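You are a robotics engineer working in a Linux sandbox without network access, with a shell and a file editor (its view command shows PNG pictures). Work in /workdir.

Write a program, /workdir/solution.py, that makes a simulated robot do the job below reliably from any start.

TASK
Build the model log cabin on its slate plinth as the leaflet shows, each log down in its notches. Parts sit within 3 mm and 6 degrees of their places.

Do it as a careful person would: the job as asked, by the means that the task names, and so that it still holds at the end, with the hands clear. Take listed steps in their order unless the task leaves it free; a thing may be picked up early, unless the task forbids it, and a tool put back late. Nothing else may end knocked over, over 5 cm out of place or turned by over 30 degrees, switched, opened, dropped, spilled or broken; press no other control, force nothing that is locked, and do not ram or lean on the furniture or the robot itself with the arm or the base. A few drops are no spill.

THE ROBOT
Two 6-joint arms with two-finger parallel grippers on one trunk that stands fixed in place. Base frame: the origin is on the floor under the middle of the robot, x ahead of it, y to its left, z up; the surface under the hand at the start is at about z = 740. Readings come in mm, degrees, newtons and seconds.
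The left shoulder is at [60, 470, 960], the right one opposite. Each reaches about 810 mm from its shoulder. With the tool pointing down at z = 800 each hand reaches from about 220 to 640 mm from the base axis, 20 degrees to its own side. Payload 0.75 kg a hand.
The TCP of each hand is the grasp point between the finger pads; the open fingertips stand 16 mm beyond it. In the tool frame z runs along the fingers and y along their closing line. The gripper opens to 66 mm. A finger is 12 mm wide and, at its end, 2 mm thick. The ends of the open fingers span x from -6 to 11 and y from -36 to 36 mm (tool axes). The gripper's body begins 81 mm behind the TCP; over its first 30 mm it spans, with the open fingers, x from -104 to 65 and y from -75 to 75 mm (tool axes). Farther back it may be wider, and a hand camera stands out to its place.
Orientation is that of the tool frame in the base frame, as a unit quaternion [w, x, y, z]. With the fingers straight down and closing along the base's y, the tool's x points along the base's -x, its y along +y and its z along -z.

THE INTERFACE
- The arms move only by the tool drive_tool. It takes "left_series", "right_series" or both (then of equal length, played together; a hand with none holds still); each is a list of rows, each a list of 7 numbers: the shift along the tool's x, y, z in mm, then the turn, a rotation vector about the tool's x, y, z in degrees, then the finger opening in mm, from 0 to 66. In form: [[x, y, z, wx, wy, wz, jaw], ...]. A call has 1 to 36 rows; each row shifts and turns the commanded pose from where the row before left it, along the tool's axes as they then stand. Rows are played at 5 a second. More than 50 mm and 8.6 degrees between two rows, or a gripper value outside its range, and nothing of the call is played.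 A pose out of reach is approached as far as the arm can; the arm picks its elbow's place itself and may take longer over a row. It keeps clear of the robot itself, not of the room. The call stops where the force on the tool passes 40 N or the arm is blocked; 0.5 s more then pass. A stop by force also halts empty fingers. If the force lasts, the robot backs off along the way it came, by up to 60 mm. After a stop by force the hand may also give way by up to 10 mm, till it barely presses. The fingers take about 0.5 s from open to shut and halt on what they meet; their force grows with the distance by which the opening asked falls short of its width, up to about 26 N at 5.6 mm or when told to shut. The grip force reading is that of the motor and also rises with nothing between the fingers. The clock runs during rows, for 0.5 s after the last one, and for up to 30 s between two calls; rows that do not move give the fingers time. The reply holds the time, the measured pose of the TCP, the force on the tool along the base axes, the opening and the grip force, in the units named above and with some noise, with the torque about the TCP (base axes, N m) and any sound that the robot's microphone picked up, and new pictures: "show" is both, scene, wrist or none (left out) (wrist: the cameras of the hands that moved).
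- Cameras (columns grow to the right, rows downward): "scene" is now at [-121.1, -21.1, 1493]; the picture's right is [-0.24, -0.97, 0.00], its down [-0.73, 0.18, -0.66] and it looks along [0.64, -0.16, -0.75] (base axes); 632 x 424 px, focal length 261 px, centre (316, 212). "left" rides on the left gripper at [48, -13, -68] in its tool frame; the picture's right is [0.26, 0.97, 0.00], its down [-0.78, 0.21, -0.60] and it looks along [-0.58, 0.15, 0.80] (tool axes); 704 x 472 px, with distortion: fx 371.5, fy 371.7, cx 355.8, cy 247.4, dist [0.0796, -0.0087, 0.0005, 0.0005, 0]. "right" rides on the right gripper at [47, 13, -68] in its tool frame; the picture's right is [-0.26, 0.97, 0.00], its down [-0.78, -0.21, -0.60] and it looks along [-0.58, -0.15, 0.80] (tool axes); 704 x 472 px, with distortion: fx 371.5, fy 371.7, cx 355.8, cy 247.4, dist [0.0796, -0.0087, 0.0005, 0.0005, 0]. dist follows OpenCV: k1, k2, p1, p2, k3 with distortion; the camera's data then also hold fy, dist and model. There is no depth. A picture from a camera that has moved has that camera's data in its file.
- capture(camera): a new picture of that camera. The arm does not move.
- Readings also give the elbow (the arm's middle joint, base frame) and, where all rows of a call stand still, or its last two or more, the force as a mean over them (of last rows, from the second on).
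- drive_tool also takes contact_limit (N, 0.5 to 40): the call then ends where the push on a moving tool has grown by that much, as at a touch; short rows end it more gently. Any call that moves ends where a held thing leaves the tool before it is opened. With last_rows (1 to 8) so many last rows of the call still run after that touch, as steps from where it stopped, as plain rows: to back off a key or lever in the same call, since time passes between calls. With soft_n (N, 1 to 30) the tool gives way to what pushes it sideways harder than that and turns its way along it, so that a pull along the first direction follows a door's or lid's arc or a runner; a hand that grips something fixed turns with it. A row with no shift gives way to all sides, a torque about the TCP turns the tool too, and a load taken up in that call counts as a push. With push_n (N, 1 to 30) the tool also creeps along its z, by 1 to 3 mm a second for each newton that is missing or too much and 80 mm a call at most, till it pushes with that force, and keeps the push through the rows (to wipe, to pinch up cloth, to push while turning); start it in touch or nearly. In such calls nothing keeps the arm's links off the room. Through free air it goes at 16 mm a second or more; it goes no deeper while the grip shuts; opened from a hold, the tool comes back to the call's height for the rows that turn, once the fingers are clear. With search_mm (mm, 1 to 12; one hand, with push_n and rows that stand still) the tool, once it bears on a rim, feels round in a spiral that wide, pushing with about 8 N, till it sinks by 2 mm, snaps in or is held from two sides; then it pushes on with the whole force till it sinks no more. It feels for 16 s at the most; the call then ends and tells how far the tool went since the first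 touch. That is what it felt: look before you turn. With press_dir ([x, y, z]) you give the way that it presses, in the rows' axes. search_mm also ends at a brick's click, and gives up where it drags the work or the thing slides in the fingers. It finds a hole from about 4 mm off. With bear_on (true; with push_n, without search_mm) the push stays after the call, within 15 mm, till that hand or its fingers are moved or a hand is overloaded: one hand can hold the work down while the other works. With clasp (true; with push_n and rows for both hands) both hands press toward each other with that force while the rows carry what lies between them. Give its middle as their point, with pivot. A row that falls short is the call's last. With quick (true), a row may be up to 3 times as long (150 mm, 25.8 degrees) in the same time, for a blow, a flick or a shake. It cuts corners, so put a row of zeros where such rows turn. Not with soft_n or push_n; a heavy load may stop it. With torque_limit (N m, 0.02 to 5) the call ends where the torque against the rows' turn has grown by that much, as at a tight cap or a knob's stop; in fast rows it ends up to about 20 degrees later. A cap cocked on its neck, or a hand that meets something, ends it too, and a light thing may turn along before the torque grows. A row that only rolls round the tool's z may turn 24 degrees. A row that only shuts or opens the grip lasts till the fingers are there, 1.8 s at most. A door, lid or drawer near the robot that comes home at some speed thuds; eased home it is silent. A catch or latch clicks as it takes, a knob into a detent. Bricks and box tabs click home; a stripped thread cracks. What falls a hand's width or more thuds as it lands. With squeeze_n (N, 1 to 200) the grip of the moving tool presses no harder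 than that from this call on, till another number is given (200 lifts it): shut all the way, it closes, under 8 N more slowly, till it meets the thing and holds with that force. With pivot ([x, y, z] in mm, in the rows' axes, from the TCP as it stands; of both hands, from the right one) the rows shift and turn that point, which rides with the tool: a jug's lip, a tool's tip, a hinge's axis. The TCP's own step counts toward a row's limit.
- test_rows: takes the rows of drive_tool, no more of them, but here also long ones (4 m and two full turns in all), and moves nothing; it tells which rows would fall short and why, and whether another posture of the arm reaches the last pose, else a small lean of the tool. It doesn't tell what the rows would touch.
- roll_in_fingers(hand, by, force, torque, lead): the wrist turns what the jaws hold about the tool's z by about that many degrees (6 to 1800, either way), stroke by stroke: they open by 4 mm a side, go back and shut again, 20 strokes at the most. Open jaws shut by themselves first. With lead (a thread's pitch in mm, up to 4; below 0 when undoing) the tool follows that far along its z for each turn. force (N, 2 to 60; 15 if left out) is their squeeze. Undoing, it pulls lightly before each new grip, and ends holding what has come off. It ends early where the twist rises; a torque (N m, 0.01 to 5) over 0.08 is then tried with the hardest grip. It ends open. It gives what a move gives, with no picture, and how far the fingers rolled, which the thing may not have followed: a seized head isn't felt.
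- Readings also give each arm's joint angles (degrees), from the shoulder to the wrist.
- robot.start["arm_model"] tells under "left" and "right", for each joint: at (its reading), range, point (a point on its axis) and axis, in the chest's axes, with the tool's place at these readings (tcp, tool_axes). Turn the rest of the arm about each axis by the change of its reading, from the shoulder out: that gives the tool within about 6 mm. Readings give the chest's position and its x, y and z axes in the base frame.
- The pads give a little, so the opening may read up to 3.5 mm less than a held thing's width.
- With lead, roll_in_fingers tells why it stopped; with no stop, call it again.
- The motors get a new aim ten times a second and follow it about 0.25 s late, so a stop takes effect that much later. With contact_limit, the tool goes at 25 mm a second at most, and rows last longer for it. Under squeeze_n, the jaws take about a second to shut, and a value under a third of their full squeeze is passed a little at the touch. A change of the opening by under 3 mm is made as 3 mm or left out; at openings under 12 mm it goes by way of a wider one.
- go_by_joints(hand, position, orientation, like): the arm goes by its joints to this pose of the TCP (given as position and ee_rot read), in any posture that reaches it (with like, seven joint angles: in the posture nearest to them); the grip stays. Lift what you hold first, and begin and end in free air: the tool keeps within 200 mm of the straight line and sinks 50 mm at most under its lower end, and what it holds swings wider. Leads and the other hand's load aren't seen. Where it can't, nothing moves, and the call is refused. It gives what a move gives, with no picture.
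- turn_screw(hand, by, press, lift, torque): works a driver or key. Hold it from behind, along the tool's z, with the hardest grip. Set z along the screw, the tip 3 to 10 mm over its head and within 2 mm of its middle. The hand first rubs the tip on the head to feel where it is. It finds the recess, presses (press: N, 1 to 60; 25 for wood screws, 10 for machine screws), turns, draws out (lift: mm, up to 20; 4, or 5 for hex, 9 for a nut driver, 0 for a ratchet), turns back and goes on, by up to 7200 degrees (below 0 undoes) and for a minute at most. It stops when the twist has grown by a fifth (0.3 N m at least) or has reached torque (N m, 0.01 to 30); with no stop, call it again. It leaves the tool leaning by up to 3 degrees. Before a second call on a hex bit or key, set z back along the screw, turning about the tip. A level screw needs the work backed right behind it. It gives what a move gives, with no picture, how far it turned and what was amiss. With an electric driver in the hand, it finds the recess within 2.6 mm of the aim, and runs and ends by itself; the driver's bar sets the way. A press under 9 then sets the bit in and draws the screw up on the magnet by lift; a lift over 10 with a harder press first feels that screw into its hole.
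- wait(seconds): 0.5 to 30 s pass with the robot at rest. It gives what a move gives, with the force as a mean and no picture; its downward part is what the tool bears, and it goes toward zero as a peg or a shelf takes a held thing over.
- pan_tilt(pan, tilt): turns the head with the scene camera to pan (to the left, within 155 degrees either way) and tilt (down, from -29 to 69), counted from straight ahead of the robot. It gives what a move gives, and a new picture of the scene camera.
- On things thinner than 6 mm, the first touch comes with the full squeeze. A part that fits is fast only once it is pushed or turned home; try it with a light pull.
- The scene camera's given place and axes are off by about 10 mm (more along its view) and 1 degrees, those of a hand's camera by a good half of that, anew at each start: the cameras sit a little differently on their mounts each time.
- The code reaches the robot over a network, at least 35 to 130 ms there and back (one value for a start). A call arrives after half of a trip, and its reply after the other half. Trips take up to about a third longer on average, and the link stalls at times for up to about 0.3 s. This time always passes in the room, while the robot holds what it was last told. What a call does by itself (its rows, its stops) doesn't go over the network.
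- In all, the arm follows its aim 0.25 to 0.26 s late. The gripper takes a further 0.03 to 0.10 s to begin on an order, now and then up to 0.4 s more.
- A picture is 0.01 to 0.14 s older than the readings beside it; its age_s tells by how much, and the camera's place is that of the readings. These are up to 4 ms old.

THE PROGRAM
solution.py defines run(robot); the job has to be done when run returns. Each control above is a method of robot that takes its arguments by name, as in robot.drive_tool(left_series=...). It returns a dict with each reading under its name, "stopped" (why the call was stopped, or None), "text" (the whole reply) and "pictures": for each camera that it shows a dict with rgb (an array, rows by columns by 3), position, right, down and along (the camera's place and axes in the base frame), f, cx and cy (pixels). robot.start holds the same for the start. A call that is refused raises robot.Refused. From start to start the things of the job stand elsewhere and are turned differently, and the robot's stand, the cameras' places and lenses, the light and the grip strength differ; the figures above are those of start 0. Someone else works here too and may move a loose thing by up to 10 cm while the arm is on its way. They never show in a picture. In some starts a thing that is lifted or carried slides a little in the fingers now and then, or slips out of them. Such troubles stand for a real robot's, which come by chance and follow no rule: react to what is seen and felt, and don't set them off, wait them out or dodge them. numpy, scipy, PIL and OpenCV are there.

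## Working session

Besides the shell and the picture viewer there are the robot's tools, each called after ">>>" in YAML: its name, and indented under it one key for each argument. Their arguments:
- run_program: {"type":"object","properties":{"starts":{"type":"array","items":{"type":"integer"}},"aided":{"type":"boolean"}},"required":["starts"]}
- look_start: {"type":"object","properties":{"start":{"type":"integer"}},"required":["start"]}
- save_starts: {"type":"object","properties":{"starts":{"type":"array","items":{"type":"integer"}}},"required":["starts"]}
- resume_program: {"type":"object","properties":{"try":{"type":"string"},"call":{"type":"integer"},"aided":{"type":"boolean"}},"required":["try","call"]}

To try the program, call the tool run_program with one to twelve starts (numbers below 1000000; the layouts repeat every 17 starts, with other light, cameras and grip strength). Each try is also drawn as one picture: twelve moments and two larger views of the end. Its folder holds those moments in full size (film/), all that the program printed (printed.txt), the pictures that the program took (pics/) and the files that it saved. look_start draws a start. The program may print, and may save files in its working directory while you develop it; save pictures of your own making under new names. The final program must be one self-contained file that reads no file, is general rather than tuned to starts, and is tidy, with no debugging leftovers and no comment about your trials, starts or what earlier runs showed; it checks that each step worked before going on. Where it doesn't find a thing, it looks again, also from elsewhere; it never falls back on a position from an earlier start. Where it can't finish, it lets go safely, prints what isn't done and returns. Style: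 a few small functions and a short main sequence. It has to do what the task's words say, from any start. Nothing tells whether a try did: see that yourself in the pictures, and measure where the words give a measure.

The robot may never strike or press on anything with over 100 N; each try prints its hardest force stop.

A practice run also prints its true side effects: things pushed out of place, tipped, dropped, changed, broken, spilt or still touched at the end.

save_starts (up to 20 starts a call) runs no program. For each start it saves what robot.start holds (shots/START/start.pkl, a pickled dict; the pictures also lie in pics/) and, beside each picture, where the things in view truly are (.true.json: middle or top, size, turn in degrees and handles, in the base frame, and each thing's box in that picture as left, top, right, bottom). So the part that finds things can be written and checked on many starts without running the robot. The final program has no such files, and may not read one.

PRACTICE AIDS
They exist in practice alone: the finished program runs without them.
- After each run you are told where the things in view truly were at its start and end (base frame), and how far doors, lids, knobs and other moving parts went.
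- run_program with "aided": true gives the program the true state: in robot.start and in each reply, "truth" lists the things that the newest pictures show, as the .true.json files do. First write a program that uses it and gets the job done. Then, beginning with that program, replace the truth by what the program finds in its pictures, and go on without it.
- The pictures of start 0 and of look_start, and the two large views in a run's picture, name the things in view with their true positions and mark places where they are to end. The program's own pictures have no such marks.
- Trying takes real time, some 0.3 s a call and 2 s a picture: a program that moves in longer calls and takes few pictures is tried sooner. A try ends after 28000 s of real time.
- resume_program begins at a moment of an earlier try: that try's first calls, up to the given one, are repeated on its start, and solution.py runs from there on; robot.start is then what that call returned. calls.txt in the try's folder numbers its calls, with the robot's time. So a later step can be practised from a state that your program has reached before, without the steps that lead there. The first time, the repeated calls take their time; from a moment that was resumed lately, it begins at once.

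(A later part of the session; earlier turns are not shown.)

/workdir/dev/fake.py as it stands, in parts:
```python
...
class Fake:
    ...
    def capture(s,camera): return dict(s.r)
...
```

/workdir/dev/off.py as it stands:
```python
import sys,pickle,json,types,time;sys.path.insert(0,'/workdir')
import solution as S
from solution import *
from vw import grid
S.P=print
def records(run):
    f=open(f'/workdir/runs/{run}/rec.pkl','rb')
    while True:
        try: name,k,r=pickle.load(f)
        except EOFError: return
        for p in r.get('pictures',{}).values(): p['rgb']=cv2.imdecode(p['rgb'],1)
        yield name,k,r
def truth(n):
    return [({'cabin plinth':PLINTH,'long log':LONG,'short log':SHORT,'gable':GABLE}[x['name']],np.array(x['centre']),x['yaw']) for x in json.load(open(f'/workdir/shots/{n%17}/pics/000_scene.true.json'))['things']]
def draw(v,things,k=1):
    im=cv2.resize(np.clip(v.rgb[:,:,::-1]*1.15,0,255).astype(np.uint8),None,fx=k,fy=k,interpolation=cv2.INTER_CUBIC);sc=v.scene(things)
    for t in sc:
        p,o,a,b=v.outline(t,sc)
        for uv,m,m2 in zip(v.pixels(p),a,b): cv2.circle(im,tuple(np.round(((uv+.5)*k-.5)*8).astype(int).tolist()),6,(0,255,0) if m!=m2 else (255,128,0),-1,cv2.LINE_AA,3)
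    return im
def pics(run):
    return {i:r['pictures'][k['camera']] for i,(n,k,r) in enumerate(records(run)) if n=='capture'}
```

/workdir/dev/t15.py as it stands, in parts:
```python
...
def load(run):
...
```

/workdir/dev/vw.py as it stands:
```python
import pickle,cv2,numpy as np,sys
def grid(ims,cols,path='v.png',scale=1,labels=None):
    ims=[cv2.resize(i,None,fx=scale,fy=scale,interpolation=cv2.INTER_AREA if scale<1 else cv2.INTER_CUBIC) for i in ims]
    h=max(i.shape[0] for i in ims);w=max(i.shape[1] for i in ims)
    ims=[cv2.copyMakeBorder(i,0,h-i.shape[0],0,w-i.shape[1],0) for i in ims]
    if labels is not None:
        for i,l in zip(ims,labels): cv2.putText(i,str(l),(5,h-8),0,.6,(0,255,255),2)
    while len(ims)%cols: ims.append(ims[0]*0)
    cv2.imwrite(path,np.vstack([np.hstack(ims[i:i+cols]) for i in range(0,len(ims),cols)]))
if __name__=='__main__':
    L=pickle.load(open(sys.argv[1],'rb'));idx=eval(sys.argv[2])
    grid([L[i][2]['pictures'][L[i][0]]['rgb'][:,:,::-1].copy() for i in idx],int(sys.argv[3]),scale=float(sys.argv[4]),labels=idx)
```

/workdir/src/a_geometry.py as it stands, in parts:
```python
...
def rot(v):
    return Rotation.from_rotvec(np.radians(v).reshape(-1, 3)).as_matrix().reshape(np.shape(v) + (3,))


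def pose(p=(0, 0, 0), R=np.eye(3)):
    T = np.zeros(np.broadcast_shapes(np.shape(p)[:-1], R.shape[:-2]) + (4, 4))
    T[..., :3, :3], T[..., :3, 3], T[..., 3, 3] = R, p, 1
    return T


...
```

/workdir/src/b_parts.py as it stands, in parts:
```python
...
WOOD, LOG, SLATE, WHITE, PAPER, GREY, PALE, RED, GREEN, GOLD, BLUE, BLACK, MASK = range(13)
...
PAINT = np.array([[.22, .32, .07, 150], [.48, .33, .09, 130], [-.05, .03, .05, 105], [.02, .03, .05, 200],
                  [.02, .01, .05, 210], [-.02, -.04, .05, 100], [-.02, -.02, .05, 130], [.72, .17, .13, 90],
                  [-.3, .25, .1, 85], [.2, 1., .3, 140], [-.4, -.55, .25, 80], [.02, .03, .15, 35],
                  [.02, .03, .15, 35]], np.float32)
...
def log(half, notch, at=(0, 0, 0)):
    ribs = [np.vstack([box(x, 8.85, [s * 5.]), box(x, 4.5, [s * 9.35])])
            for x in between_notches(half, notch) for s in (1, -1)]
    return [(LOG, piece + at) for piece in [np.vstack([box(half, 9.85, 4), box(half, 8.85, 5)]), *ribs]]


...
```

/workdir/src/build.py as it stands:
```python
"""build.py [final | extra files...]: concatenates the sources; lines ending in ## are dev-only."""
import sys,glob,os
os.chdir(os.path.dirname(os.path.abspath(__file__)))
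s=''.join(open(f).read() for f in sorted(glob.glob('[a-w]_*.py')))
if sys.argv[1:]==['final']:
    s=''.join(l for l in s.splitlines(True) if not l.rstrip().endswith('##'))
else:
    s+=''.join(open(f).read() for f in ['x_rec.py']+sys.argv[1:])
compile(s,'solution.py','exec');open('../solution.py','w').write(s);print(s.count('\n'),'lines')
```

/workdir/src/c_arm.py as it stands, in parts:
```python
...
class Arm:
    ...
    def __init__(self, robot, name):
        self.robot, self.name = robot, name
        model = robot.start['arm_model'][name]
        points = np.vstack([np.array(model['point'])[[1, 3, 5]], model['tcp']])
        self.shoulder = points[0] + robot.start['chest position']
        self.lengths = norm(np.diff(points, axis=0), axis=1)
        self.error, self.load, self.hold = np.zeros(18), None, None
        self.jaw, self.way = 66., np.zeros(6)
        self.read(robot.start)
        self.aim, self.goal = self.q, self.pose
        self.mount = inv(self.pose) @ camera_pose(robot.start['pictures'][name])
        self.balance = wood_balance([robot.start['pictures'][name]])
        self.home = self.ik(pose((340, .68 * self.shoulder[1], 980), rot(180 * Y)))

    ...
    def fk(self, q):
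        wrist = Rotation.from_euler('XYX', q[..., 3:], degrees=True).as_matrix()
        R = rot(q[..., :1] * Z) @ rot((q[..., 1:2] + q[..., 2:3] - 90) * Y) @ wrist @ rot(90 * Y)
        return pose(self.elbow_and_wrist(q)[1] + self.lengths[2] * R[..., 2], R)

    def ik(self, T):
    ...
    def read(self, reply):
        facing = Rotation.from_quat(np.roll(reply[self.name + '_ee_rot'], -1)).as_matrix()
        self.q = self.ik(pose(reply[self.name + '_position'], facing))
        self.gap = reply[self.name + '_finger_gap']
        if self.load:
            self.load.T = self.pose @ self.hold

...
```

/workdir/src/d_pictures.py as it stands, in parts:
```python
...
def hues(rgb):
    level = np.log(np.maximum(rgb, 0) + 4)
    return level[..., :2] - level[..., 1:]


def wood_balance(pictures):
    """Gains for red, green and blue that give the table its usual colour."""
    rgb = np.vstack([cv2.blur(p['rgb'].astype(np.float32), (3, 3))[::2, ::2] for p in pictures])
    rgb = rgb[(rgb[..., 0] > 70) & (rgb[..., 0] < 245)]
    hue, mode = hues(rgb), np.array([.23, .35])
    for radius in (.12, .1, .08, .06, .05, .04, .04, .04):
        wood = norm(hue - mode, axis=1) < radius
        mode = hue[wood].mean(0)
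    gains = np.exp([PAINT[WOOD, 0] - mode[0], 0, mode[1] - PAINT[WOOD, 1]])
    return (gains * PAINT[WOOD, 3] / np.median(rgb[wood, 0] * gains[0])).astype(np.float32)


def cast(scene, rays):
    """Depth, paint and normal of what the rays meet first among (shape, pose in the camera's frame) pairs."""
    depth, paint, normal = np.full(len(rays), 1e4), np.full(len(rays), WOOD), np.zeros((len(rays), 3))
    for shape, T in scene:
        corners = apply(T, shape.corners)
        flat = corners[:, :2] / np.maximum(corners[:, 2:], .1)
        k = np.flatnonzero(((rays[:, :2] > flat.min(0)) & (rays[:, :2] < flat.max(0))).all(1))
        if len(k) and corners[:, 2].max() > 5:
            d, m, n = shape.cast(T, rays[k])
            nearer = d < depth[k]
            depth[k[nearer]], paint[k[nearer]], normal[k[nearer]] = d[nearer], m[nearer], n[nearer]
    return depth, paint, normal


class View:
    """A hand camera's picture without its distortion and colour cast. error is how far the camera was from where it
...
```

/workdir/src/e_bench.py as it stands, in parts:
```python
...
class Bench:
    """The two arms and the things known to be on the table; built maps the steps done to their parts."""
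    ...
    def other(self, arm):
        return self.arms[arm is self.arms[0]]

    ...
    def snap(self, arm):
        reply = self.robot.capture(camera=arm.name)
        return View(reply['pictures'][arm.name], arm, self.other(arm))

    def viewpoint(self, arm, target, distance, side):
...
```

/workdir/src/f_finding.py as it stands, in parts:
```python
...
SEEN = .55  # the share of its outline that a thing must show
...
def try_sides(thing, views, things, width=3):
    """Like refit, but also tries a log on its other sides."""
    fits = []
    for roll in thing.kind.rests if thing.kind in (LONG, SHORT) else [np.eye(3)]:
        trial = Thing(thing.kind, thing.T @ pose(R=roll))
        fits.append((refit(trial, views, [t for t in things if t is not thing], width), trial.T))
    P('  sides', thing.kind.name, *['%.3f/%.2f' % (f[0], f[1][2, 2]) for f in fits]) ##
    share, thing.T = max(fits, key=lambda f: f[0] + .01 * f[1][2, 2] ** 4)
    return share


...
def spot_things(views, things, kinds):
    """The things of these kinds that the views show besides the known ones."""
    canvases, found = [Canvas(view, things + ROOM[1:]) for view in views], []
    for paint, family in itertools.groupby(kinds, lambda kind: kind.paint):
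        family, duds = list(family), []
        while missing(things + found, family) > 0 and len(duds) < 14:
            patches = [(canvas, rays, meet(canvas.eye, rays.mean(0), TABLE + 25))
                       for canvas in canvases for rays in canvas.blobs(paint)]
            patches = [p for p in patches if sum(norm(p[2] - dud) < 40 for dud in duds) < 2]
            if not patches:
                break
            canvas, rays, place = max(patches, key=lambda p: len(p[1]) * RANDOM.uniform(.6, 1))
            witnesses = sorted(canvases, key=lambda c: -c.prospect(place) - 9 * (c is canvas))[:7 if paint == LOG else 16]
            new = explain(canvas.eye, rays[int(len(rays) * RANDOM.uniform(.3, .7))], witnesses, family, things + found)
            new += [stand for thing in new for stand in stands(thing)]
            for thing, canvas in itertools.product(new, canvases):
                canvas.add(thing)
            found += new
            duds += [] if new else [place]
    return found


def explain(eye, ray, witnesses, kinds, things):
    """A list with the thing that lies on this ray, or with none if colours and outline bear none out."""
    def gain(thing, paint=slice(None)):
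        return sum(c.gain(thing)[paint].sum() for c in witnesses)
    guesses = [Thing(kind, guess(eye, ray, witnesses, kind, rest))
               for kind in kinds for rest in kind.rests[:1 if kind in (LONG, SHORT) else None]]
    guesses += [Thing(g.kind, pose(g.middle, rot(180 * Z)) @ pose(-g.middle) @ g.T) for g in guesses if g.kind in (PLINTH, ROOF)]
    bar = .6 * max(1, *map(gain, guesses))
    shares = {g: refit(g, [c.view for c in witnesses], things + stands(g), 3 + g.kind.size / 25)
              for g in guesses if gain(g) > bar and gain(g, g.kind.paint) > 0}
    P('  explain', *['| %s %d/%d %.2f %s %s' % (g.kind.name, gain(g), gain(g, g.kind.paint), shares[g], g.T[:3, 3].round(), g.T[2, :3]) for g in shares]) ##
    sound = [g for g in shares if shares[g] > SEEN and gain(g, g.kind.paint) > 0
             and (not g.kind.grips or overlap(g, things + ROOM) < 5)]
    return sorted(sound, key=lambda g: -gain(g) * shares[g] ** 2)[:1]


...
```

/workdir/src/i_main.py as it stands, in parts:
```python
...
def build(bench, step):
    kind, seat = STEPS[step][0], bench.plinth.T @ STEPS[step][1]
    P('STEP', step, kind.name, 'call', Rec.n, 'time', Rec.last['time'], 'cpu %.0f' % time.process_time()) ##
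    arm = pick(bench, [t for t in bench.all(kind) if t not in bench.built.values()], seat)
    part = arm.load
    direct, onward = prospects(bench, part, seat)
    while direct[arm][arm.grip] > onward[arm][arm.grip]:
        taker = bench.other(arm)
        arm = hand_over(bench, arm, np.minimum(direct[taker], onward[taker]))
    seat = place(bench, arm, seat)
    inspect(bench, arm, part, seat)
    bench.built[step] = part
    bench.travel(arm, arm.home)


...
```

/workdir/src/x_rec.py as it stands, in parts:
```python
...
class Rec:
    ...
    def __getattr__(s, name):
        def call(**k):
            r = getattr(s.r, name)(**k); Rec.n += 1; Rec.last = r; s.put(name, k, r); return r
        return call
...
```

View /workdir/dev/v.png

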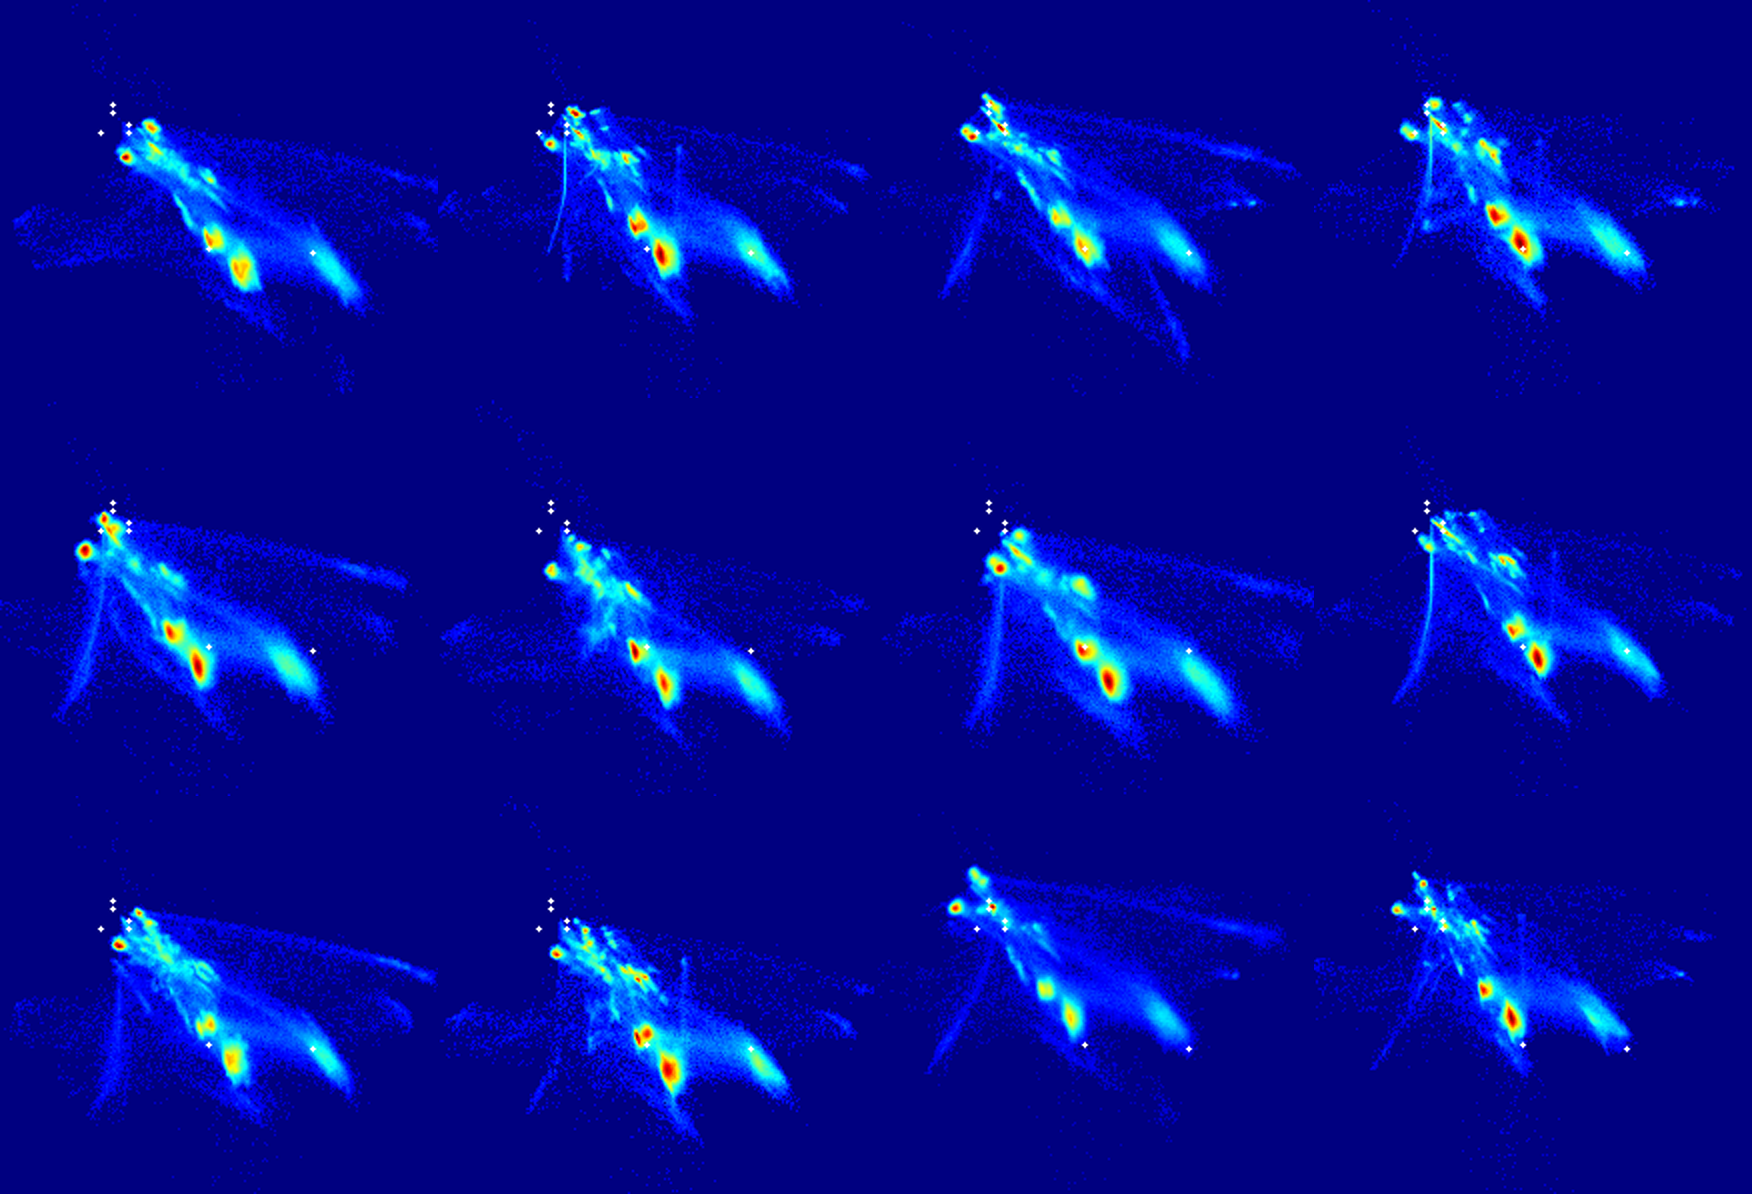

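```bash
cd /workdir/src && python - <<'E'
import re
s=open('d_pictures.py').read()
a=s.index('def wood_balance');b=s.index('def cast(scene')
s=s[:a]+'''def white_balance(pictures):
    """Gains for red, green and blue that give the table, the trays, the logs and the slate their usual colours."""
    rgb = np.vstack([cv2.blur(p['rgb'].astype(np.float32), (5, 5))[::3, ::3] for p in pictures])
    rgb = rgb[(rgb[..., 0] > 70) & (rgb[..., 0] < 245)]
    hue, casts = hues(rgb), np.arange(-.2, .2, .005)
    counts = [np.histogram2d(*(hue - usual).T, casts)[0] for usual in (PAINT[WOOD, :2], (.155, .248), (.45, .315), (-.06, .045))]
    score = sum(weight * np.log(cv2.GaussianBlur(n, (0, 0), 2) + len(hue) / 1e5) for weight, n in zip((2, 1, 1, 1), counts))
    tint = casts[np.array(np.unravel_index(score.argmax(), score.shape))] + .0025
    gains, wood = np.exp([-tint[0], 0, tint[1]]), norm(hue - tint - PAINT[WOOD, :2], axis=1) < .12
    return (gains * PAINT[WOOD, 3] / np.median(rgb[wood, 0] * gains[0])).astype(np.float32)


'''+s[b:]
open('d_pictures.py','w').write(s)
s=open('c_arm.py').read()
s=s.replace("        self.balance = wood_balance([robot.start['pictures'][name]])\n","        self.first_pictures, self.balance = [robot.start['pictures'][name]], None\n")
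open('c_arm.py','w').write(s)
s=open('e_bench.py').read()
s=s.replace("""        reply = self.robot.capture(camera=arm.name)
        return View(reply['pictures'][arm.name], arm, self.other(arm))
""","""        picture = self.robot.capture(camera=arm.name)['pictures'][arm.name]
        if len(arm.first_pictures) < 7:
            arm.first_pictures.append(picture)
            arm.balance = white_balance(arm.first_pictures)
        return View(picture, arm, self.other(arm))
""")
open('e_bench.py','w').write(s)
s=open('i_main.py').read()
s=s.replace("Rec.last['time']","Rec.time")
open('i_main.py','w').write(s)
s=open('x_rec.py').read()
s=s.replace("Rec.last = r;","Rec.last = r; Rec.time = r.get('time', Rec.time);").replace("    n = 0\n","    n = time = 0\n")
open('x_rec.py','w').write(s)
s=open('f_finding.py').read()
s=s.replace("[:7 if paint == LOG else 16]","[:16 if paint == PAPER else 7]").replace("if shares[g] > SEEN and gain","if shares[g] > SEEN - .1 and gain").replace("f[0] + .01 * f[1]","f[0] + .03 * f[1]")
open('f_finding.py','w').write(s)
E
python build.py && cat > /tmp/b.py <<'E'
import sys;sys.path.insert(0,'/workdir/dev')
from off import *
f=lambda g:'%5.1f %5.1f %.2f |'%(*(100*np.log(g[[0,2]]/g[1])),g[1])
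for run in ['010_start8','009_start3','009_start6','009_start10','009_start11','009_start13']:
  R=[r for i,r in zip(range(150),records(run))]
  for h in('right','left'):
    ps=[r['pictures'][h] for n,k,r in R if h in r['pictures']][:14]
    print(run,h[0],*[f(white_balance([p])) for p in ps[:9]],'ALL',f(white_balance(ps[:7])))
for i in range(17):
    st=pickle.load(open(f'/workdir/shots/{i}/start.pkl','rb'));print(i,*[f(white_balance([st['pictures'][h]])) for h in('right','left')])
E
python /tmp/b.py
```

```text
1295 lines
010_start8 r  -8.7   4.8 1.01 |  -7.2   4.8 0.96 |  -7.2   4.8 0.85 |  -7.8   5.3 1.00 |  -7.2   5.2 1.00 |  -8.2   4.8 0.96 |  -7.8   5.2 0.97 |  -7.8   6.3 0.94 |  -8.2   5.3 1.02 | ALL  -7.8   5.2 0.97 |
010_start8 l  -3.8   1.8 0.94 |  -3.3   1.8 0.82 |  -4.2   1.8 1.01 |  -5.2   1.8 1.08 |  -5.2   1.2 1.20 |  -4.3   1.8 0.98 |  -4.8   1.7 1.13 |  -4.3   2.2 1.03 |  -3.7   1.3 0.83 | ALL  -4.3   1.8 1.01 |
009_start3 r  -0.8  -0.8 1.26 |  -0.8  -0.3 1.04 |  -0.3  -0.3 1.05 |  -0.7  -0.2 1.10 |   0.7  -0.3 0.90 |   0.3  -0.3 0.91 |  -0.3   0.3 0.98 |   0.3  -0.3 0.82 |  -0.3   0.3 0.85 | ALL  -0.3  -0.3 1.03 |
009_start3 l   0.3  -1.3 0.75 |   0.7  -1.3 0.76 |   0.7  -1.2 0.80 |   0.3  -0.7 0.90 |  -1.2  -1.2 1.16 |   0.3  -0.8 0.90 |   0.3  -0.7 0.97 |   0.3  -1.3 0.95 |  -0.2  -0.2 0.92 | ALL   0.3  -1.2 0.88 |
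009_start6 r   2.2   4.8 1.09 |   2.8   4.2 1.08 |   2.8   3.8 0.97 |   2.8   4.3 0.99 |   3.2   4.2 0.92 |   2.8   4.3 0.91 |   2.8   4.2 0.91 |   2.8   4.7 0.95 |   2.8   4.2 0.98 | ALL   2.8   4.3 0.99 |
009_start6 l  -4.2   9.2 0.75 |  -4.3   9.2 0.77 |  -3.8   8.7 0.78 |  -4.3   9.7 0.90 |  -4.8   9.7 0.89 |  -4.7   9.7 1.01 |  -4.2   8.8 0.80 |  -4.2   8.2 0.81 |  -4.2   8.7 0.80 | ALL  -4.3   9.2 0.86 |
009_start10 r  -6.8   8.7 1.02 |  -6.2   8.2 0.95 |  -6.2   8.2 1.01 |  -6.2   8.2 0.94 |  -6.2   8.2 0.88 |  -6.8   8.2 0.94 |  -6.2   8.2 0.87 |  -6.2   8.3 0.93 |  -6.2   8.7 0.97 | ALL  -6.3   8.2 0.95 |
009_start10 l  -4.2   2.8 0.89 |  -4.2   2.8 0.83 |  -4.2   2.8 0.82 |  -4.2   3.2 1.00 |  -4.7   3.8 1.00 |  -4.2   3.2 0.94 |  -4.2   3.2 0.93 |  -4.3   3.2 0.98 |  -4.2   3.3 0.90 | ALL  -4.2   2.8 0.92 |
009_start11 r  -6.2   3.2 0.94 |  -6.2   3.2 0.98 |  -6.2   2.8 0.96 |  -6.2   3.2 0.99 |  -5.2   3.3 0.75 |  -5.7   3.3 0.85 |  -6.2   2.8 0.84 |  -5.7   3.2 0.90 |  -5.7   3.3 0.87 | ALL  -5.7   3.3 0.89 |
009_start11 l  -5.2   5.3 0.87 |  -5.7   5.7 0.85 |  -5.2   5.7 0.80 |  -5.2   5.7 0.84 |  -6.2   5.7 0.95 |  -6.3   5.7 0.96 |  -5.2   5.3 0.86 |  -5.7   5.2 0.93 |  -5.3   5.7 0.89 | ALL  -5.8   5.2 0.88 |
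009_start13 r   3.2  -6.3 0.96 |   2.8  -6.8 1.19 |   3.7  -6.7 1.01 |   2.8  -6.2 1.09 |   3.7  -6.2 0.97 |   3.7  -6.7 0.91 |   2.8  -6.7 1.04 |   2.8  -5.8 0.81 |   3.2  -6.2 0.79 | ALL   3.3  -6.2 1.02 |
009_start13 l   2.8  -6.2 0.72 |   2.8  -6.2 0.67 |   2.8  -6.7 0.66 |   1.7  -6.3 1.01 |   2.2  -5.8 0.95 |   2.8  -5.7 0.81 |   2.8  -6.2 0.72 |   2.8  -5.7 0.83 |   2.8  -5.7 0.85 | ALL   2.8  -6.2 0.76 |
0  -0.3   1.8 1.21 |  -1.7   0.7 0.91 |
1  -0.3  -2.8 1.11 |   0.3  -1.7 0.80 |
2 -10.2   8.7 0.91 |  -6.2   6.8 0.81 |
3  -0.8  -0.8 1.26 |   0.3  -1.3 0.75 |
4  -0.3  -1.7 0.90 |   0.7  -3.2 0.73 |
5  -1.3  -3.3 1.07 |  -2.2  -1.3 0.80 |
6   2.2   4.8 1.09 |  -4.2   9.2 0.75 |
7  -1.8   3.7 1.04 |  -1.7   6.3 0.81 |
8  -8.7   4.8 1.01 |  -3.8   1.8 0.94 |
9  -5.2  -1.7 1.08 |  -0.8  -2.8 0.71 |
10  -6.8   8.7 1.02 |  -4.2   2.8 0.89 |
11  -6.2   3.2 0.94 |  -5.2   5.3 0.87 |
12  -2.8   0.7 0.91 |  -2.7   0.7 0.81 |
13   3.2  -6.3 0.96 |   2.8  -6.2 0.72 |
14 -12.7   7.3 0.96 |  -4.3   3.2 0.81 |
15  -2.2   2.8 1.04 |  -1.3   2.7 0.76 |
16   0.7   1.8 1.02 |  -1.7   1.3 0.70 |
```

```bash
cd /workdir/src && python - <<'E'
s=open('d_pictures.py').read()
s=s.replace("def white_balance(pictures):","def white_balance(rgb):").replace("""    rgb = np.vstack([cv2.blur(p['rgb'].astype(np.float32), (5, 5))[::3, ::3] for p in pictures])
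""","")
open('d_pictures.py','w').write(s)
s=open('c_arm.py').read()
s=s.replace("self.first_pictures, self.balance = [robot.start['pictures'][name]], None","self.colours, self.balance = [], None")
open('c_arm.py','w').write(s)
s=open('e_bench.py').read()
s=s.replace("""        if len(arm.first_pictures) < 7:
            arm.first_pictures.append(picture)
            arm.balance = white_balance(arm.first_pictures)
""","""        if len(arm.colours) < 6:
            arm.colours.append(cv2.blur(picture['rgb'].astype(np.float32), (5, 5))[::5, ::5])
            arm.balance = white_balance(np.vstack(arm.colours))
""")
open('e_bench.py','w').write(s)
E
python build.py
```

```text
1294 lines
```

>>> run_program:
  starts: [0]
  aided: true

```text
start 0: the program crashed; ended at 213 s after 119 calls; force stops 0; side effects: none; picture: runs/011_start0/film.png
truly, at the start (base frame, mm): cabin plinth middle [436.0, -211.0, 757.0], turned -85.0 degrees; short log middle [278.0, -443.0, 759.0], turned -92.0 degrees; long log middle [269.0, 149.0, 759.0], turned -89.0 degrees; short log middle [330.0, -445.0, 759.0], turned -92.0 degrees; long log middle [323.0, 109.0, 759.0], turned 80.0 degrees; short log middle [382.0, -447.0, 759.0], turned -92.0 degrees; long log middle [373.0, 150.0, 759.0], turned -89.0 degrees; short log middle [433.0, -450.0, 759.0], turned -92.0 degrees; long log middle [425.0, 150.0, 759.0], turned -89.0 degrees; short log middle [485.0, -452.0, 759.0], turned -92.0 degrees; long log middle [477.0, 151.0, 759.0], turned -89.0 degrees; short log middle [537.0, -454.0, 759.0], turned -92.0 degrees; long log middle [529.0, 151.0, 759.0], turned -89.0 degrees; gable middle [271.0, -597.0, 772.0], turned -92.0 degrees; gable middle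 [323.0, -599.0, 772.0], turned -92.0 degrees; long log middle [475.0, 32.0, 759.0], turned -177.0 degrees
truly, at the end (base frame, mm): cabin plinth middle [436.0, -211.0, 757.0], turned -85.0 degrees; short log middle [278.0, -443.0, 759.0], turned -92.0 degrees; long log middle [269.0, 149.0, 759.0], turned -89.0 degrees; short log middle [330.0, -445.0, 759.0], turned -92.0 degrees; long log middle [323.0, 109.0, 759.0], turned 80.0 degrees; short log middle [438.0, -455.0, 759.0], turned -100.0 degrees; long log middle [373.0, 150.0, 759.0], turned -89.0 degrees; short log middle [454.0, -268.0, 767.0], turned -175.0 degrees; long log middle [425.0, 150.0, 759.0], turned -89.0 degrees; short log middle [485.0, -452.0, 759.0], turned -92.0 degrees; long log middle [477.0, 151.0, 759.0], turned -89.0 degrees; short log middle [537.0, -454.0, 759.0], turned -92.0 degrees; long log middle [529.0, 151.0, 759.0], turned -89.0 degrees; gable middle [271.0, -597.0, 772.0], turned -92.0 degrees; gable middle [323.0, -599.0, 772.0], turned -92.0 degrees; long log middle [475.0, 32.0, 759.0], turned -177.0 degrees
Traceback (most recent call last):
  File "solution.py", line 1261, in run
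    build(bench, step)
    ~~~~~^^^^^^^^^^^^^
  File "solution.py", line 1242, in build
    arm = pick(bench, [t for t in bench.all(kind) if t not in bench.built.values()], seat)
  File "solution.py", line 1162, in pick
    raise Failed(f'the {part.kind.name} is not where it was')
<run_path>.Failed: the short log is not where it was
```

```bash
cd /workdir/runs/011_start0 && cut -c1-260 out.txt | grep -v "explain\|sides"
```

```text
bearings [('right', 10), ('right', 12), ('right', 9), ('left', 22), ('left', 19), ('left', 22), ('left', 25)]
survey plinth 0.80 | leaflet 0.75 | roof 0.76 | chimney 0.76 | door 0.70 | door holder 0.00 | flagpole 0.72 | pole holder 0.00 | long log 0.80 | long log 0.80 | short log 0.72 | short log 0.68 | gable 0.72 | gable 0.75 | short log 0.78 | long log 0.80 | short 
survey plinth 0.80 | leaflet 0.74 | roof 0.76 | chimney 0.76 | door 0.71 | flagpole 0.72 | long log 0.80 | long log 0.80 | gable 0.72 | gable 0.75 | long log 0.80 | long log 0.76 | door holder 0.00 | pole holder 0.00 | long log 0.75 | long log 0.77 | long log 
STEP 0 short log call 61 time 116.4 cpu 49
plan right short log [ 441.28 -437.88  758.65] cost 1.1 grip 4 jaw 36 [  3.97  36.68 105.59  -0.66  35.36 -84.3 ] [-0. -0. -1.]
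  seen [ 0.19 -1.32  0.    0.   -0.    0.15] call 64
    creep [-2.17 -0.78 -0.15  0.09  0.29 -0.22] [ 0.58 -0.12 -0.28 -0.07 -0.04  0.16]
    creep [-0.16  0.96  0.14  0.23 -0.36 -0.15] [ 0.38 -0.05 -0.35 -0.06  0.09 -0.09]
    creep [-1.39  0.86 -1.31 -0.02 -0.11  0.25] [ 0.25 -0.23 -0.45 -0.2   0.1  -0.  ]
    creep [-0.52  0.06 -0.97 -0.36  0.05  0.25] [ 0.2  -0.37 -0.82  0.07  0.07  0.14]
    creep [-0.44  0.16  0.53 -0.29  0.13  0.16] [ 0.23 -0.22 -0.73 -0.06 -0.43  0.32]
    creep [ 2.04  0.42  0.84 -0.23 -0.44  0.07] [ 0.22 -0.21 -0.62 -0.12 -0.07  0.36]
    creep [ 1.    0.25 -0.03 -0.4  -0.27 -0.1 ] [ 0.14 -0.27 -0.7   0.09  0.34 -0.01]
    creep [ 1.1   0.25 -0.03 -0.4  -0.27 -0.1 ] [ 0.14 -0.28 -0.68  0.05  0.5  -0.04]
    creep [ 0.15 -0.3  -0.28 -0.57  0.05 -0.1 ] [ 0.13 -0.35 -0.62  0.24  0.35 -0.25]
  gap 18.7 19.7
  hold 0.73 [-0.76  0.24  1.49  0.15 -0.95 -0.3 ] vs nominal [-0.46 -0.21  0.62  0.27 -1.26 -0.06] call 80
    creep [-0.56 -0.97  0.48 -0.22  0.26  0.22] [ 0.4  -0.   -1.12  0.2  -0.08  0.46]
  cabin ['0.82'] [-0.43 -0.31  0.35 -0.07 -0.03  0.03 -0.  ]
  hold 0.63 [-0.8   0.14 -0.33 -0.34  0.97  0.02] vs nominal [-1.26 -0.07  0.29 -0.07 -0.29 -0.04] call 83
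  target [ 0.37  0.41 -0.39  0.07  0.03 -0.03]
    creep [ 0.2   0.92 -0.01 -0.16  0.17 -0.03] [ 0.24 -0.21 -0.31  0.04 -0.23  0.11]
  cabin ['0.80'] [-0.45 -0.22  0.39 -0.08 -0.06  0.06  0.  ]
  hold 0.66 [-0.04  0.02 -0.04 -0.23  0.05  0.05] vs nominal [-1.3  -0.05  0.25 -0.3  -0.24  0.  ] call 85
  target [ 0.34  0.32 -0.45  0.08  0.06 -0.06]
    creep [-0.52  0.92  0.38  0.04  0.21 -0.05] [ 0.29 -0.04 -0.51 -0.36 -0.06  0.39]
    creep [-1.56  0.19 -1.67 -0.09  0.44  0.06] [ 0.31 -0.24 -0.63 -0.57 -0.02  0.62]
    creep [-0.61 -0.58 -1.7  -0.32  0.19 -0.06] [ 0.3  -0.31 -0.63 -0.35 -0.02  0.38]
    creep [-0.61 -0.58 -1.7  -0.32  0.19 -0.06] [ 0.3  -0.36 -0.66 -0.3  -0.05  0.31]
    creep [-1.33 -0.87 -1.68 -0.32  0.31 -0.06] [ 0.31 -0.36 -0.8  -0.31 -0.13  0.3 ]
    creep [ 0.56 -0.31 -1.56 -0.3  -0.15  0.05] [ 0.27 -0.46 -0.71 -0.02  0.05  0.14]
    creep [ 0.05 -0.65  0.19 -0.43 -0.05  0.05] [ 0.25 -0.29 -0.73  0.18 -0.18  0.01]
    creep [-1.03  0.48 -0.36 -0.09  0.32 -0.17] [ 0.27 -0.38 -0.68 -0.06 -0.35  0.17]
    creep [-0.09  0.95 -0.4  -0.08  0.09  0.05] [ 0.23 -0.43 -0.6  -0.37 -0.27  0.29]
    creep [ 0.24  0.21 -0.42 -0.19 -0.03  0.17] [ 0.26 -0.41 -0.68 -0.35 -0.1   0.45]
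    creep [ 0.77 -0.17  1.31 -0.43 -0.17  0.05] [ 0.21 -0.25 -0.59 -0.   -0.29  0.15]
    creep [ 0.58 -0.27  0.51 -0.43 -0.17  0.04] [ 0.2  -0.28 -0.64  0.12 -0.14  0.09]
    creep [ 1.3  -0.18  0.09 -0.43 -0.28 -0.07] [ 0.21 -0.35 -0.55  0.3   0.   -0.12]
    creep [-0.06  1.46 -0.29  0.03 -0.02 -0.06] [ 0.19 -0.34 -0.66  0.02  0.38  0.18]
    creep [-1.53 -0.77 -0.79 -0.57  0.4  -0.07] [ 0.2  -0.43 -0.65 -0.06 -0.1   0.03]
    creep [-0.59 -0.15 -0.63 -0.45  0.18 -0.07] [ 0.18 -0.46 -0.61 -0.07 -0.24 -0.01]
    creep [-1.11 -0.36  0.22 -0.45  0.29 -0.07] [ 0.2  -0.35 -0.66 -0.16 -0.49  0.02]
    creep [ 0.78  0.3   0.14 -0.43 -0.17  0.16] [ 0.14 -0.42 -0.53  0.07 -0.34 -0.01]
    creep [ 0.46  0.11  0.26 -0.44 -0.05  0.16] [ 0.16 -0.4  -0.52  0.03 -0.21  0.13]
    creep [ 0.36  0.11  0.26 -0.44 -0.05  0.16] [ 0.16 -0.38 -0.54  0.06 -0.15  0.2 ]
  hold 0.65 [ 0.11  0.02 -0.28 -0.08  0.42  0.05] vs nominal [-1.19 -0.03 -0.03 -0.39  0.18  0.06] call 106
INSPECT short log 0.79 0.79 [-0.07  0.74  0.25 -0.13  0.1  -0.04] apart 0.9 call 115
STEP 1 short log call 116 time 205.8 cpu 55
plan right short log [ 389.39 -435.94  758.65] cost 1.1 grip 5 jaw 36 [  4.98  30.76 117.4   -0.66  29.47 -83.66] [ 0.  0. -1.]
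```

View /workdir/runs/011_start0/film.png

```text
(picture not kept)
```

```bash
cd /workdir/dev && cat > jt.py <<'E'
import sys;sys.path.insert(0,'/workdir/dev')
from off import *
def joints(run):
    R=records(run);st=next(R)[2];b=Bench(types.SimpleNamespace(start=st));A={a.name:a for a in b.arms};cmd={a.name:a.fk(a.q) for a in b.arms};out=[]
    for i,(n,k,r) in enumerate(R,1):
        if n=='go_by_joints': A[k['hand']].read(r)
        if n=='drive_tool':
            for h,a in A.items():
                if h+'_series' in k:
                    c0=a.ik(cmd[h]);q0=a.q
                    for row in k[h+'_series']: cmd[h]=cmd[h]@pose(row[:3],rot(np.array(row[3:6])))
                    a.read(r);out.append(dict(i=i,h=h,n=len(k[h+'_series']),c0=c0,c=a.ik(cmd[h]),q0=q0,q=a.q,arm=a,f=np.array(r[h+'_wrist_force']),t=r['time'],gap=a.gap))
    return out
if __name__=='__main__':
    for o in joints(sys.argv[1]):
        if int(sys.argv[2])<=o['i']<=int(sys.argv[3]):
            a=o['arm'];print(o['i'],o['n'],'dc',o['c']-o['c0'],'dq',o['q']-o['q0'],'lag',o['c']-o['q'],'xyz lag',(a.fk(o['c'])-a.fk(o['q']))[:3,3],o['f'])
E
python jt.py 011_start0 64 106
```

```text
65 3 dc [ 0.21  4.14  1.05  0.09 -5.35 -0.26] dq [ 0.1   3.78  1.42  0.28 -5.3  -0.22] lag [ 0.58 -0.12 -0.28 -0.07 -0.04  0.16] xyz lag [2.31 3.8  1.84] [ 1.4 -0.1  2.7]
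66 1 dc [ 0.    1.6   0.21  0.15 -2.33 -0.24] dq [ 0.2   1.53  0.28  0.15 -2.47  0.02] lag [ 0.38 -0.05 -0.35 -0.06  0.09 -0.09] xyz lag [2.29 2.53 1.59] [ 0.9 -1.1  1.8]
67 1 dc [-0.    0.01 -0.01 -0.5  -0.    0.1 ] dq [ 0.13  0.18  0.09 -0.36 -0.01  0.01] lag [ 0.25 -0.23 -0.45 -0.2   0.1  -0.  ] xyz lag [3.62 1.47 3.08] [-0.9 -0.6  2. ]
68 1 dc [-0.   -0.   -0.73 -0.24  0.38  0.58] dq [ 0.05  0.14 -0.36 -0.5   0.41  0.44] lag [ 0.2  -0.37 -0.82  0.07  0.07  0.14] xyz lag [6.85 1.94 5.36] [-4.8 -0.8  1.3]
69 1 dc [-0.    1.31  0.1  -0.02 -1.61  0.16] dq [-0.03  1.16  0.01  0.11 -1.1  -0.02] lag [ 0.23 -0.22 -0.73 -0.06 -0.43  0.32] xyz lag [7.58 1.93 4.09] [-3.8 -1.5  2.4]
70 1 dc [-0.    1.24  0.07 -0.04 -1.39  0.13] dq [ 0.    1.22 -0.04  0.02 -1.75  0.09] lag [ 0.22 -0.21 -0.62 -0.12 -0.07  0.36] xyz lag [5.53 1.63 3.51] [-1.2 -1.4  1.6]
71 1 dc [-0.    0.03  0.02 -0.06  0.4   0.09] dq [ 0.08  0.09  0.1  -0.27 -0.01  0.46] lag [ 0.14 -0.27 -0.7   0.08  0.34 -0.01] xyz lag [4.95 1.45 4.1 ] [-2.2 -1.2  2.1]
72 1 dc [-0.   -0.    0.   -0.04  0.17 -0.03] dq [-0.    0.01 -0.02  0.    0.01 -0.  ] lag [ 0.14 -0.28 -0.68  0.05  0.5  -0.04] xyz lag [4.27 1.31 4.07] [ 0.9 -0.7  1.4]
73 1 dc [-0.   -0.    0.   -0.03  0.18 -0.03] dq [ 0.01  0.07 -0.06 -0.22  0.33  0.18] lag [ 0.13 -0.35 -0.62  0.24  0.35 -0.25] xyz lag [4.54 1.67 4.34] [-2.  -0.6  1.8]
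74 2 dc [0. 0. 0. 0. 0. 0.] dq [-0.05  0.05  0.09  0.44 -0.08 -0.73] lag [ 0.19 -0.39 -0.71 -0.2   0.44  0.48] xyz lag [5.14 1.17 4.94] [-4.   0.2  3.6]
75 1 dc [-0.   -1.34 -0.04 -0.08  0.74  0.2 ] dq [ 0.04 -0.04 -0.13  0.13  0.98 -0.07] lag [ 0.15 -1.69 -0.62 -0.41  0.2   0.75] xyz lag [ 9.44  0.79 13.24] [ 1.  -0.3 -4.4]
76 1 dc [-0.   -1.5  -0.06 -0.46  0.88  0.55] dq [ 0.   -1.39  0.05 -0.43  0.96  0.49] lag [ 0.15 -1.8  -0.72 -0.44  0.11  0.82] xyz lag [10.54  0.79 14.45] [-0.9 -0.2 -4.4]
77 1 dc [-0.   -0.94 -0.1   0.05  0.75  0.01] dq [-0.02 -0.95 -0.18 -0.28  0.82  0.51] lag [ 0.17 -1.79 -0.65 -0.11  0.04  0.31] xyz lag [ 9.92  1.59 14.26] [-0.2 -0.4 -4.5]
78 1 dc [ 0.   -1.2  -0.15  0.51  1.29 -0.6 ] dq [ 0.   -1.59 -0.03  0.2   0.97 -0.01] lag [ 0.16 -1.4  -0.78  0.2   0.36 -0.27] xyz lag [ 8.18  2.11 12.12] [ 2.   0.2 -3.5]
79 2 dc [-0.4  -2.54 -0.12  0.66  4.86 -1.01] dq [ 0.08 -2.36  0.04  0.55  4.82 -0.86] lag [-0.32 -1.57 -0.94  0.31  0.4  -0.41] xyz lag [ 9.3  -0.67 13.67] [ 0.   0.5 -3.2]
81 14 dc [ 23.72  10.68 -19.44   0.98   9.83 105.33] dq [ 22.97   9.34 -19.39   1.23  10.23 104.39] lag [ 0.44 -0.23 -0.99  0.06  0.01  0.53] xyz lag [4.54 6.33 6.07] [-4.9 -4.   0.9]
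82 2 dc [ 0.37  2.66 -0.41  0.13 -3.11  0.2 ] dq [ 0.4   2.43 -0.28 -0.01 -3.02  0.28] lag [ 0.4  -0.   -1.12  0.2  -0.08  0.46] xyz lag [5.13 6.87 4.8 ] [-3.7 -2.4  1.1]
84 2 dc [ 0.34  0.93  1.62 -0.87 -3.    0.85] dq [ 0.5   1.14  0.81 -0.72 -2.84  1.19] lag [ 0.24 -0.21 -0.31  0.04 -0.23  0.11] xyz lag [2.16 3.43 2.93] [ 1.5 -0.2  2.3]
86 1 dc [ 0.09  0.5   0.07 -0.41 -0.44  0.32] dq [ 0.04  0.34  0.27 -0.01 -0.61  0.05] lag [ 0.29 -0.04 -0.51 -0.36 -0.06  0.39] xyz lag [2.78 3.01 2.46] [1.2 0.7 1. ]
87 1 dc [-0.    0.01  0.01 -0.22 -0.03  0.11] dq [-0.02  0.21  0.12 -0.01 -0.07 -0.12] lag [ 0.3  -0.24 -0.63 -0.57 -0.02  0.62] xyz lag [4.08 3.21 4.44] [-1.6 -0.9  2.1]
88 1 dc [-0.   -0.06 -0.03 -0.19 -0.11  0.16] dq [ 0.    0.01 -0.02 -0.42 -0.1   0.39] lag [ 0.3  -0.31 -0.63 -0.35 -0.02  0.38] xyz lag [4.07 3.83 5.02] [0.7 0.6 0.6]
89 1 dc [-0.   -0.06 -0.03  0.05 -0.03 -0.07] dq [0. 0. 0. 0. 0. 0.] lag [ 0.3  -0.36 -0.66 -0.3  -0.05  0.31] xyz lag [4.41 4.16 5.59] [0.5 0.3 1.2]
90 1 dc [-0.   -0.06 -0.03  0.05 -0.03 -0.07] dq [-0.01 -0.06  0.11  0.07  0.05 -0.06] lag [ 0.31 -0.36 -0.8  -0.31 -0.13  0.3 ] xyz lag [5.45 4.79 6.15] [-2.9 -2.1  1.7]
91 1 dc [-0.   -0.06 -0.03  0.03 -0.15 -0.06] dq [ 0.04  0.04 -0.12 -0.26 -0.34  0.11] lag [ 0.27 -0.46 -0.71 -0.02  0.05  0.14] xyz lag [4.4  4.69 6.54] [1.8 0.5 0.3]
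92 1 dc [-0.    0.36  0.02  0.12 -0.31 -0.05] dq [ 0.02  0.19  0.04 -0.08 -0.07  0.08] lag [ 0.25 -0.29 -0.73  0.18 -0.18  0.01] xyz lag [4.61 5.19 5.27] [-3.5 -2.   1. ]
93 1 dc [-0.    0.01  0.    0.38 -0.06 -0.06] dq [-0.03  0.09 -0.04  0.62  0.11 -0.21] lag [ 0.27 -0.37 -0.68 -0.06 -0.35  0.17] xyz lag [5.28 5.11 5.8 ] [-3.8 -2.1  1.8]
94 1 dc [-0.   -0.01 -0.01 -0.44 -0.09  0.02] dq [ 0.04  0.05 -0.08 -0.13 -0.17 -0.1 ] lag [ 0.23 -0.43 -0.6  -0.37 -0.27  0.29] xyz lag [5.27 3.81 5.96] [-1.5 -0.5  1.1]
95 1 dc [-0.   -0.01 -0.   -0.18  0.08  0.15] dq [-0.03 -0.04  0.07 -0.2  -0.09 -0.01] lag [ 0.26 -0.41 -0.68 -0.35 -0.1   0.45] xyz lag [5.02 3.99 6.08] [-2.1 -0.6  1.5]
96 1 dc [-0.    0.4   0.04 -0.01 -0.38  0.11] dq [ 0.05  0.24 -0.05 -0.36 -0.19  0.41] lag [ 0.21 -0.25 -0.59 -0.   -0.29  0.15] xyz lag [4.42 4.21 4.44] [-1.8 -2.4  1.7]
97 1 dc [-0.    0.04  0.02  0.12  0.01 -0.05] dq [ 0.    0.07  0.07 -0.   -0.14  0.  ] lag [ 0.2  -0.28 -0.64  0.12 -0.14  0.09] xyz lag [4.18 4.4  4.8 ] [-2.5 -2.   1.7]
98 1 dc [-0.    0.02  0.01  0.12  0.03 -0.05] dq [-0.01  0.09 -0.08 -0.07 -0.12  0.15] lag [ 0.21 -0.35 -0.55  0.3   0.   -0.12] xyz lag [3.16 4.44 5.02] [-1.1  0.1  2.2]
99 1 dc [-0.    0.    0.    0.42  0.28 -0.16] dq [ 0.02 -0.01  0.11  0.7  -0.09 -0.45] lag [ 0.19 -0.34 -0.66  0.02  0.38  0.18] xyz lag [3.05 3.39 5.33] [-0.2 -1.1  0.9]
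100 1 dc [-0.   -0.01 -0.   -0.53  0.12  0.14] dq [-0.01  0.08 -0.01 -0.44  0.59  0.29] lag [ 0.2  -0.43 -0.65 -0.06 -0.1   0.03] xyz lag [4.8  4.12 6.01] [-3.5 -3.   0.6]
101 1 dc [-0.   -0.03 -0.01 -0.   -0.35 -0.04] dq [ 0.01  0.   -0.05  0.01 -0.21  0.01] lag [ 0.18 -0.46 -0.61 -0.07 -0.24 -0.01] xyz lag [5.13 4.18 6.14] [-2.8 -1.8  1.6]
102 1 dc [-0.    0.39  0.03 -0.02 -0.51 -0.02] dq [-0.01  0.29  0.07  0.06 -0.26 -0.05] lag [ 0.2  -0.35 -0.66 -0.16 -0.49  0.02] xyz lag [5.99 4.52 5.51] [-4.6 -2.3  2.3]
103 1 dc [-0.    0.01  0.   -0.04 -0.2  -0.02] dq [ 0.06  0.07 -0.13 -0.27 -0.36  0.01] lag [ 0.14 -0.42 -0.53  0.07 -0.34 -0.01] xyz lag [4.82 4.04 5.49] [-0.9 -0.8  3.9]
104 1 dc [-0.    0.    0.    0.03  0.24  0.07] dq [-0.03 -0.01 -0.    0.07  0.12 -0.07] lag [ 0.16 -0.4  -0.52  0.03 -0.21  0.13] xyz lag [4.31 3.87 5.29] [-3.6 -2.4  2.8]
105 1 dc [-0.    0.01  0.01  0.03  0.05  0.07] dq [ 0.01 -0.01  0.02 -0.   -0.01  0.01] lag [ 0.16 -0.38 -0.54  0.06 -0.15  0.2 ] xyz lag [4.15 3.8  5.19] [-0.6 -1.6  1.7]
```

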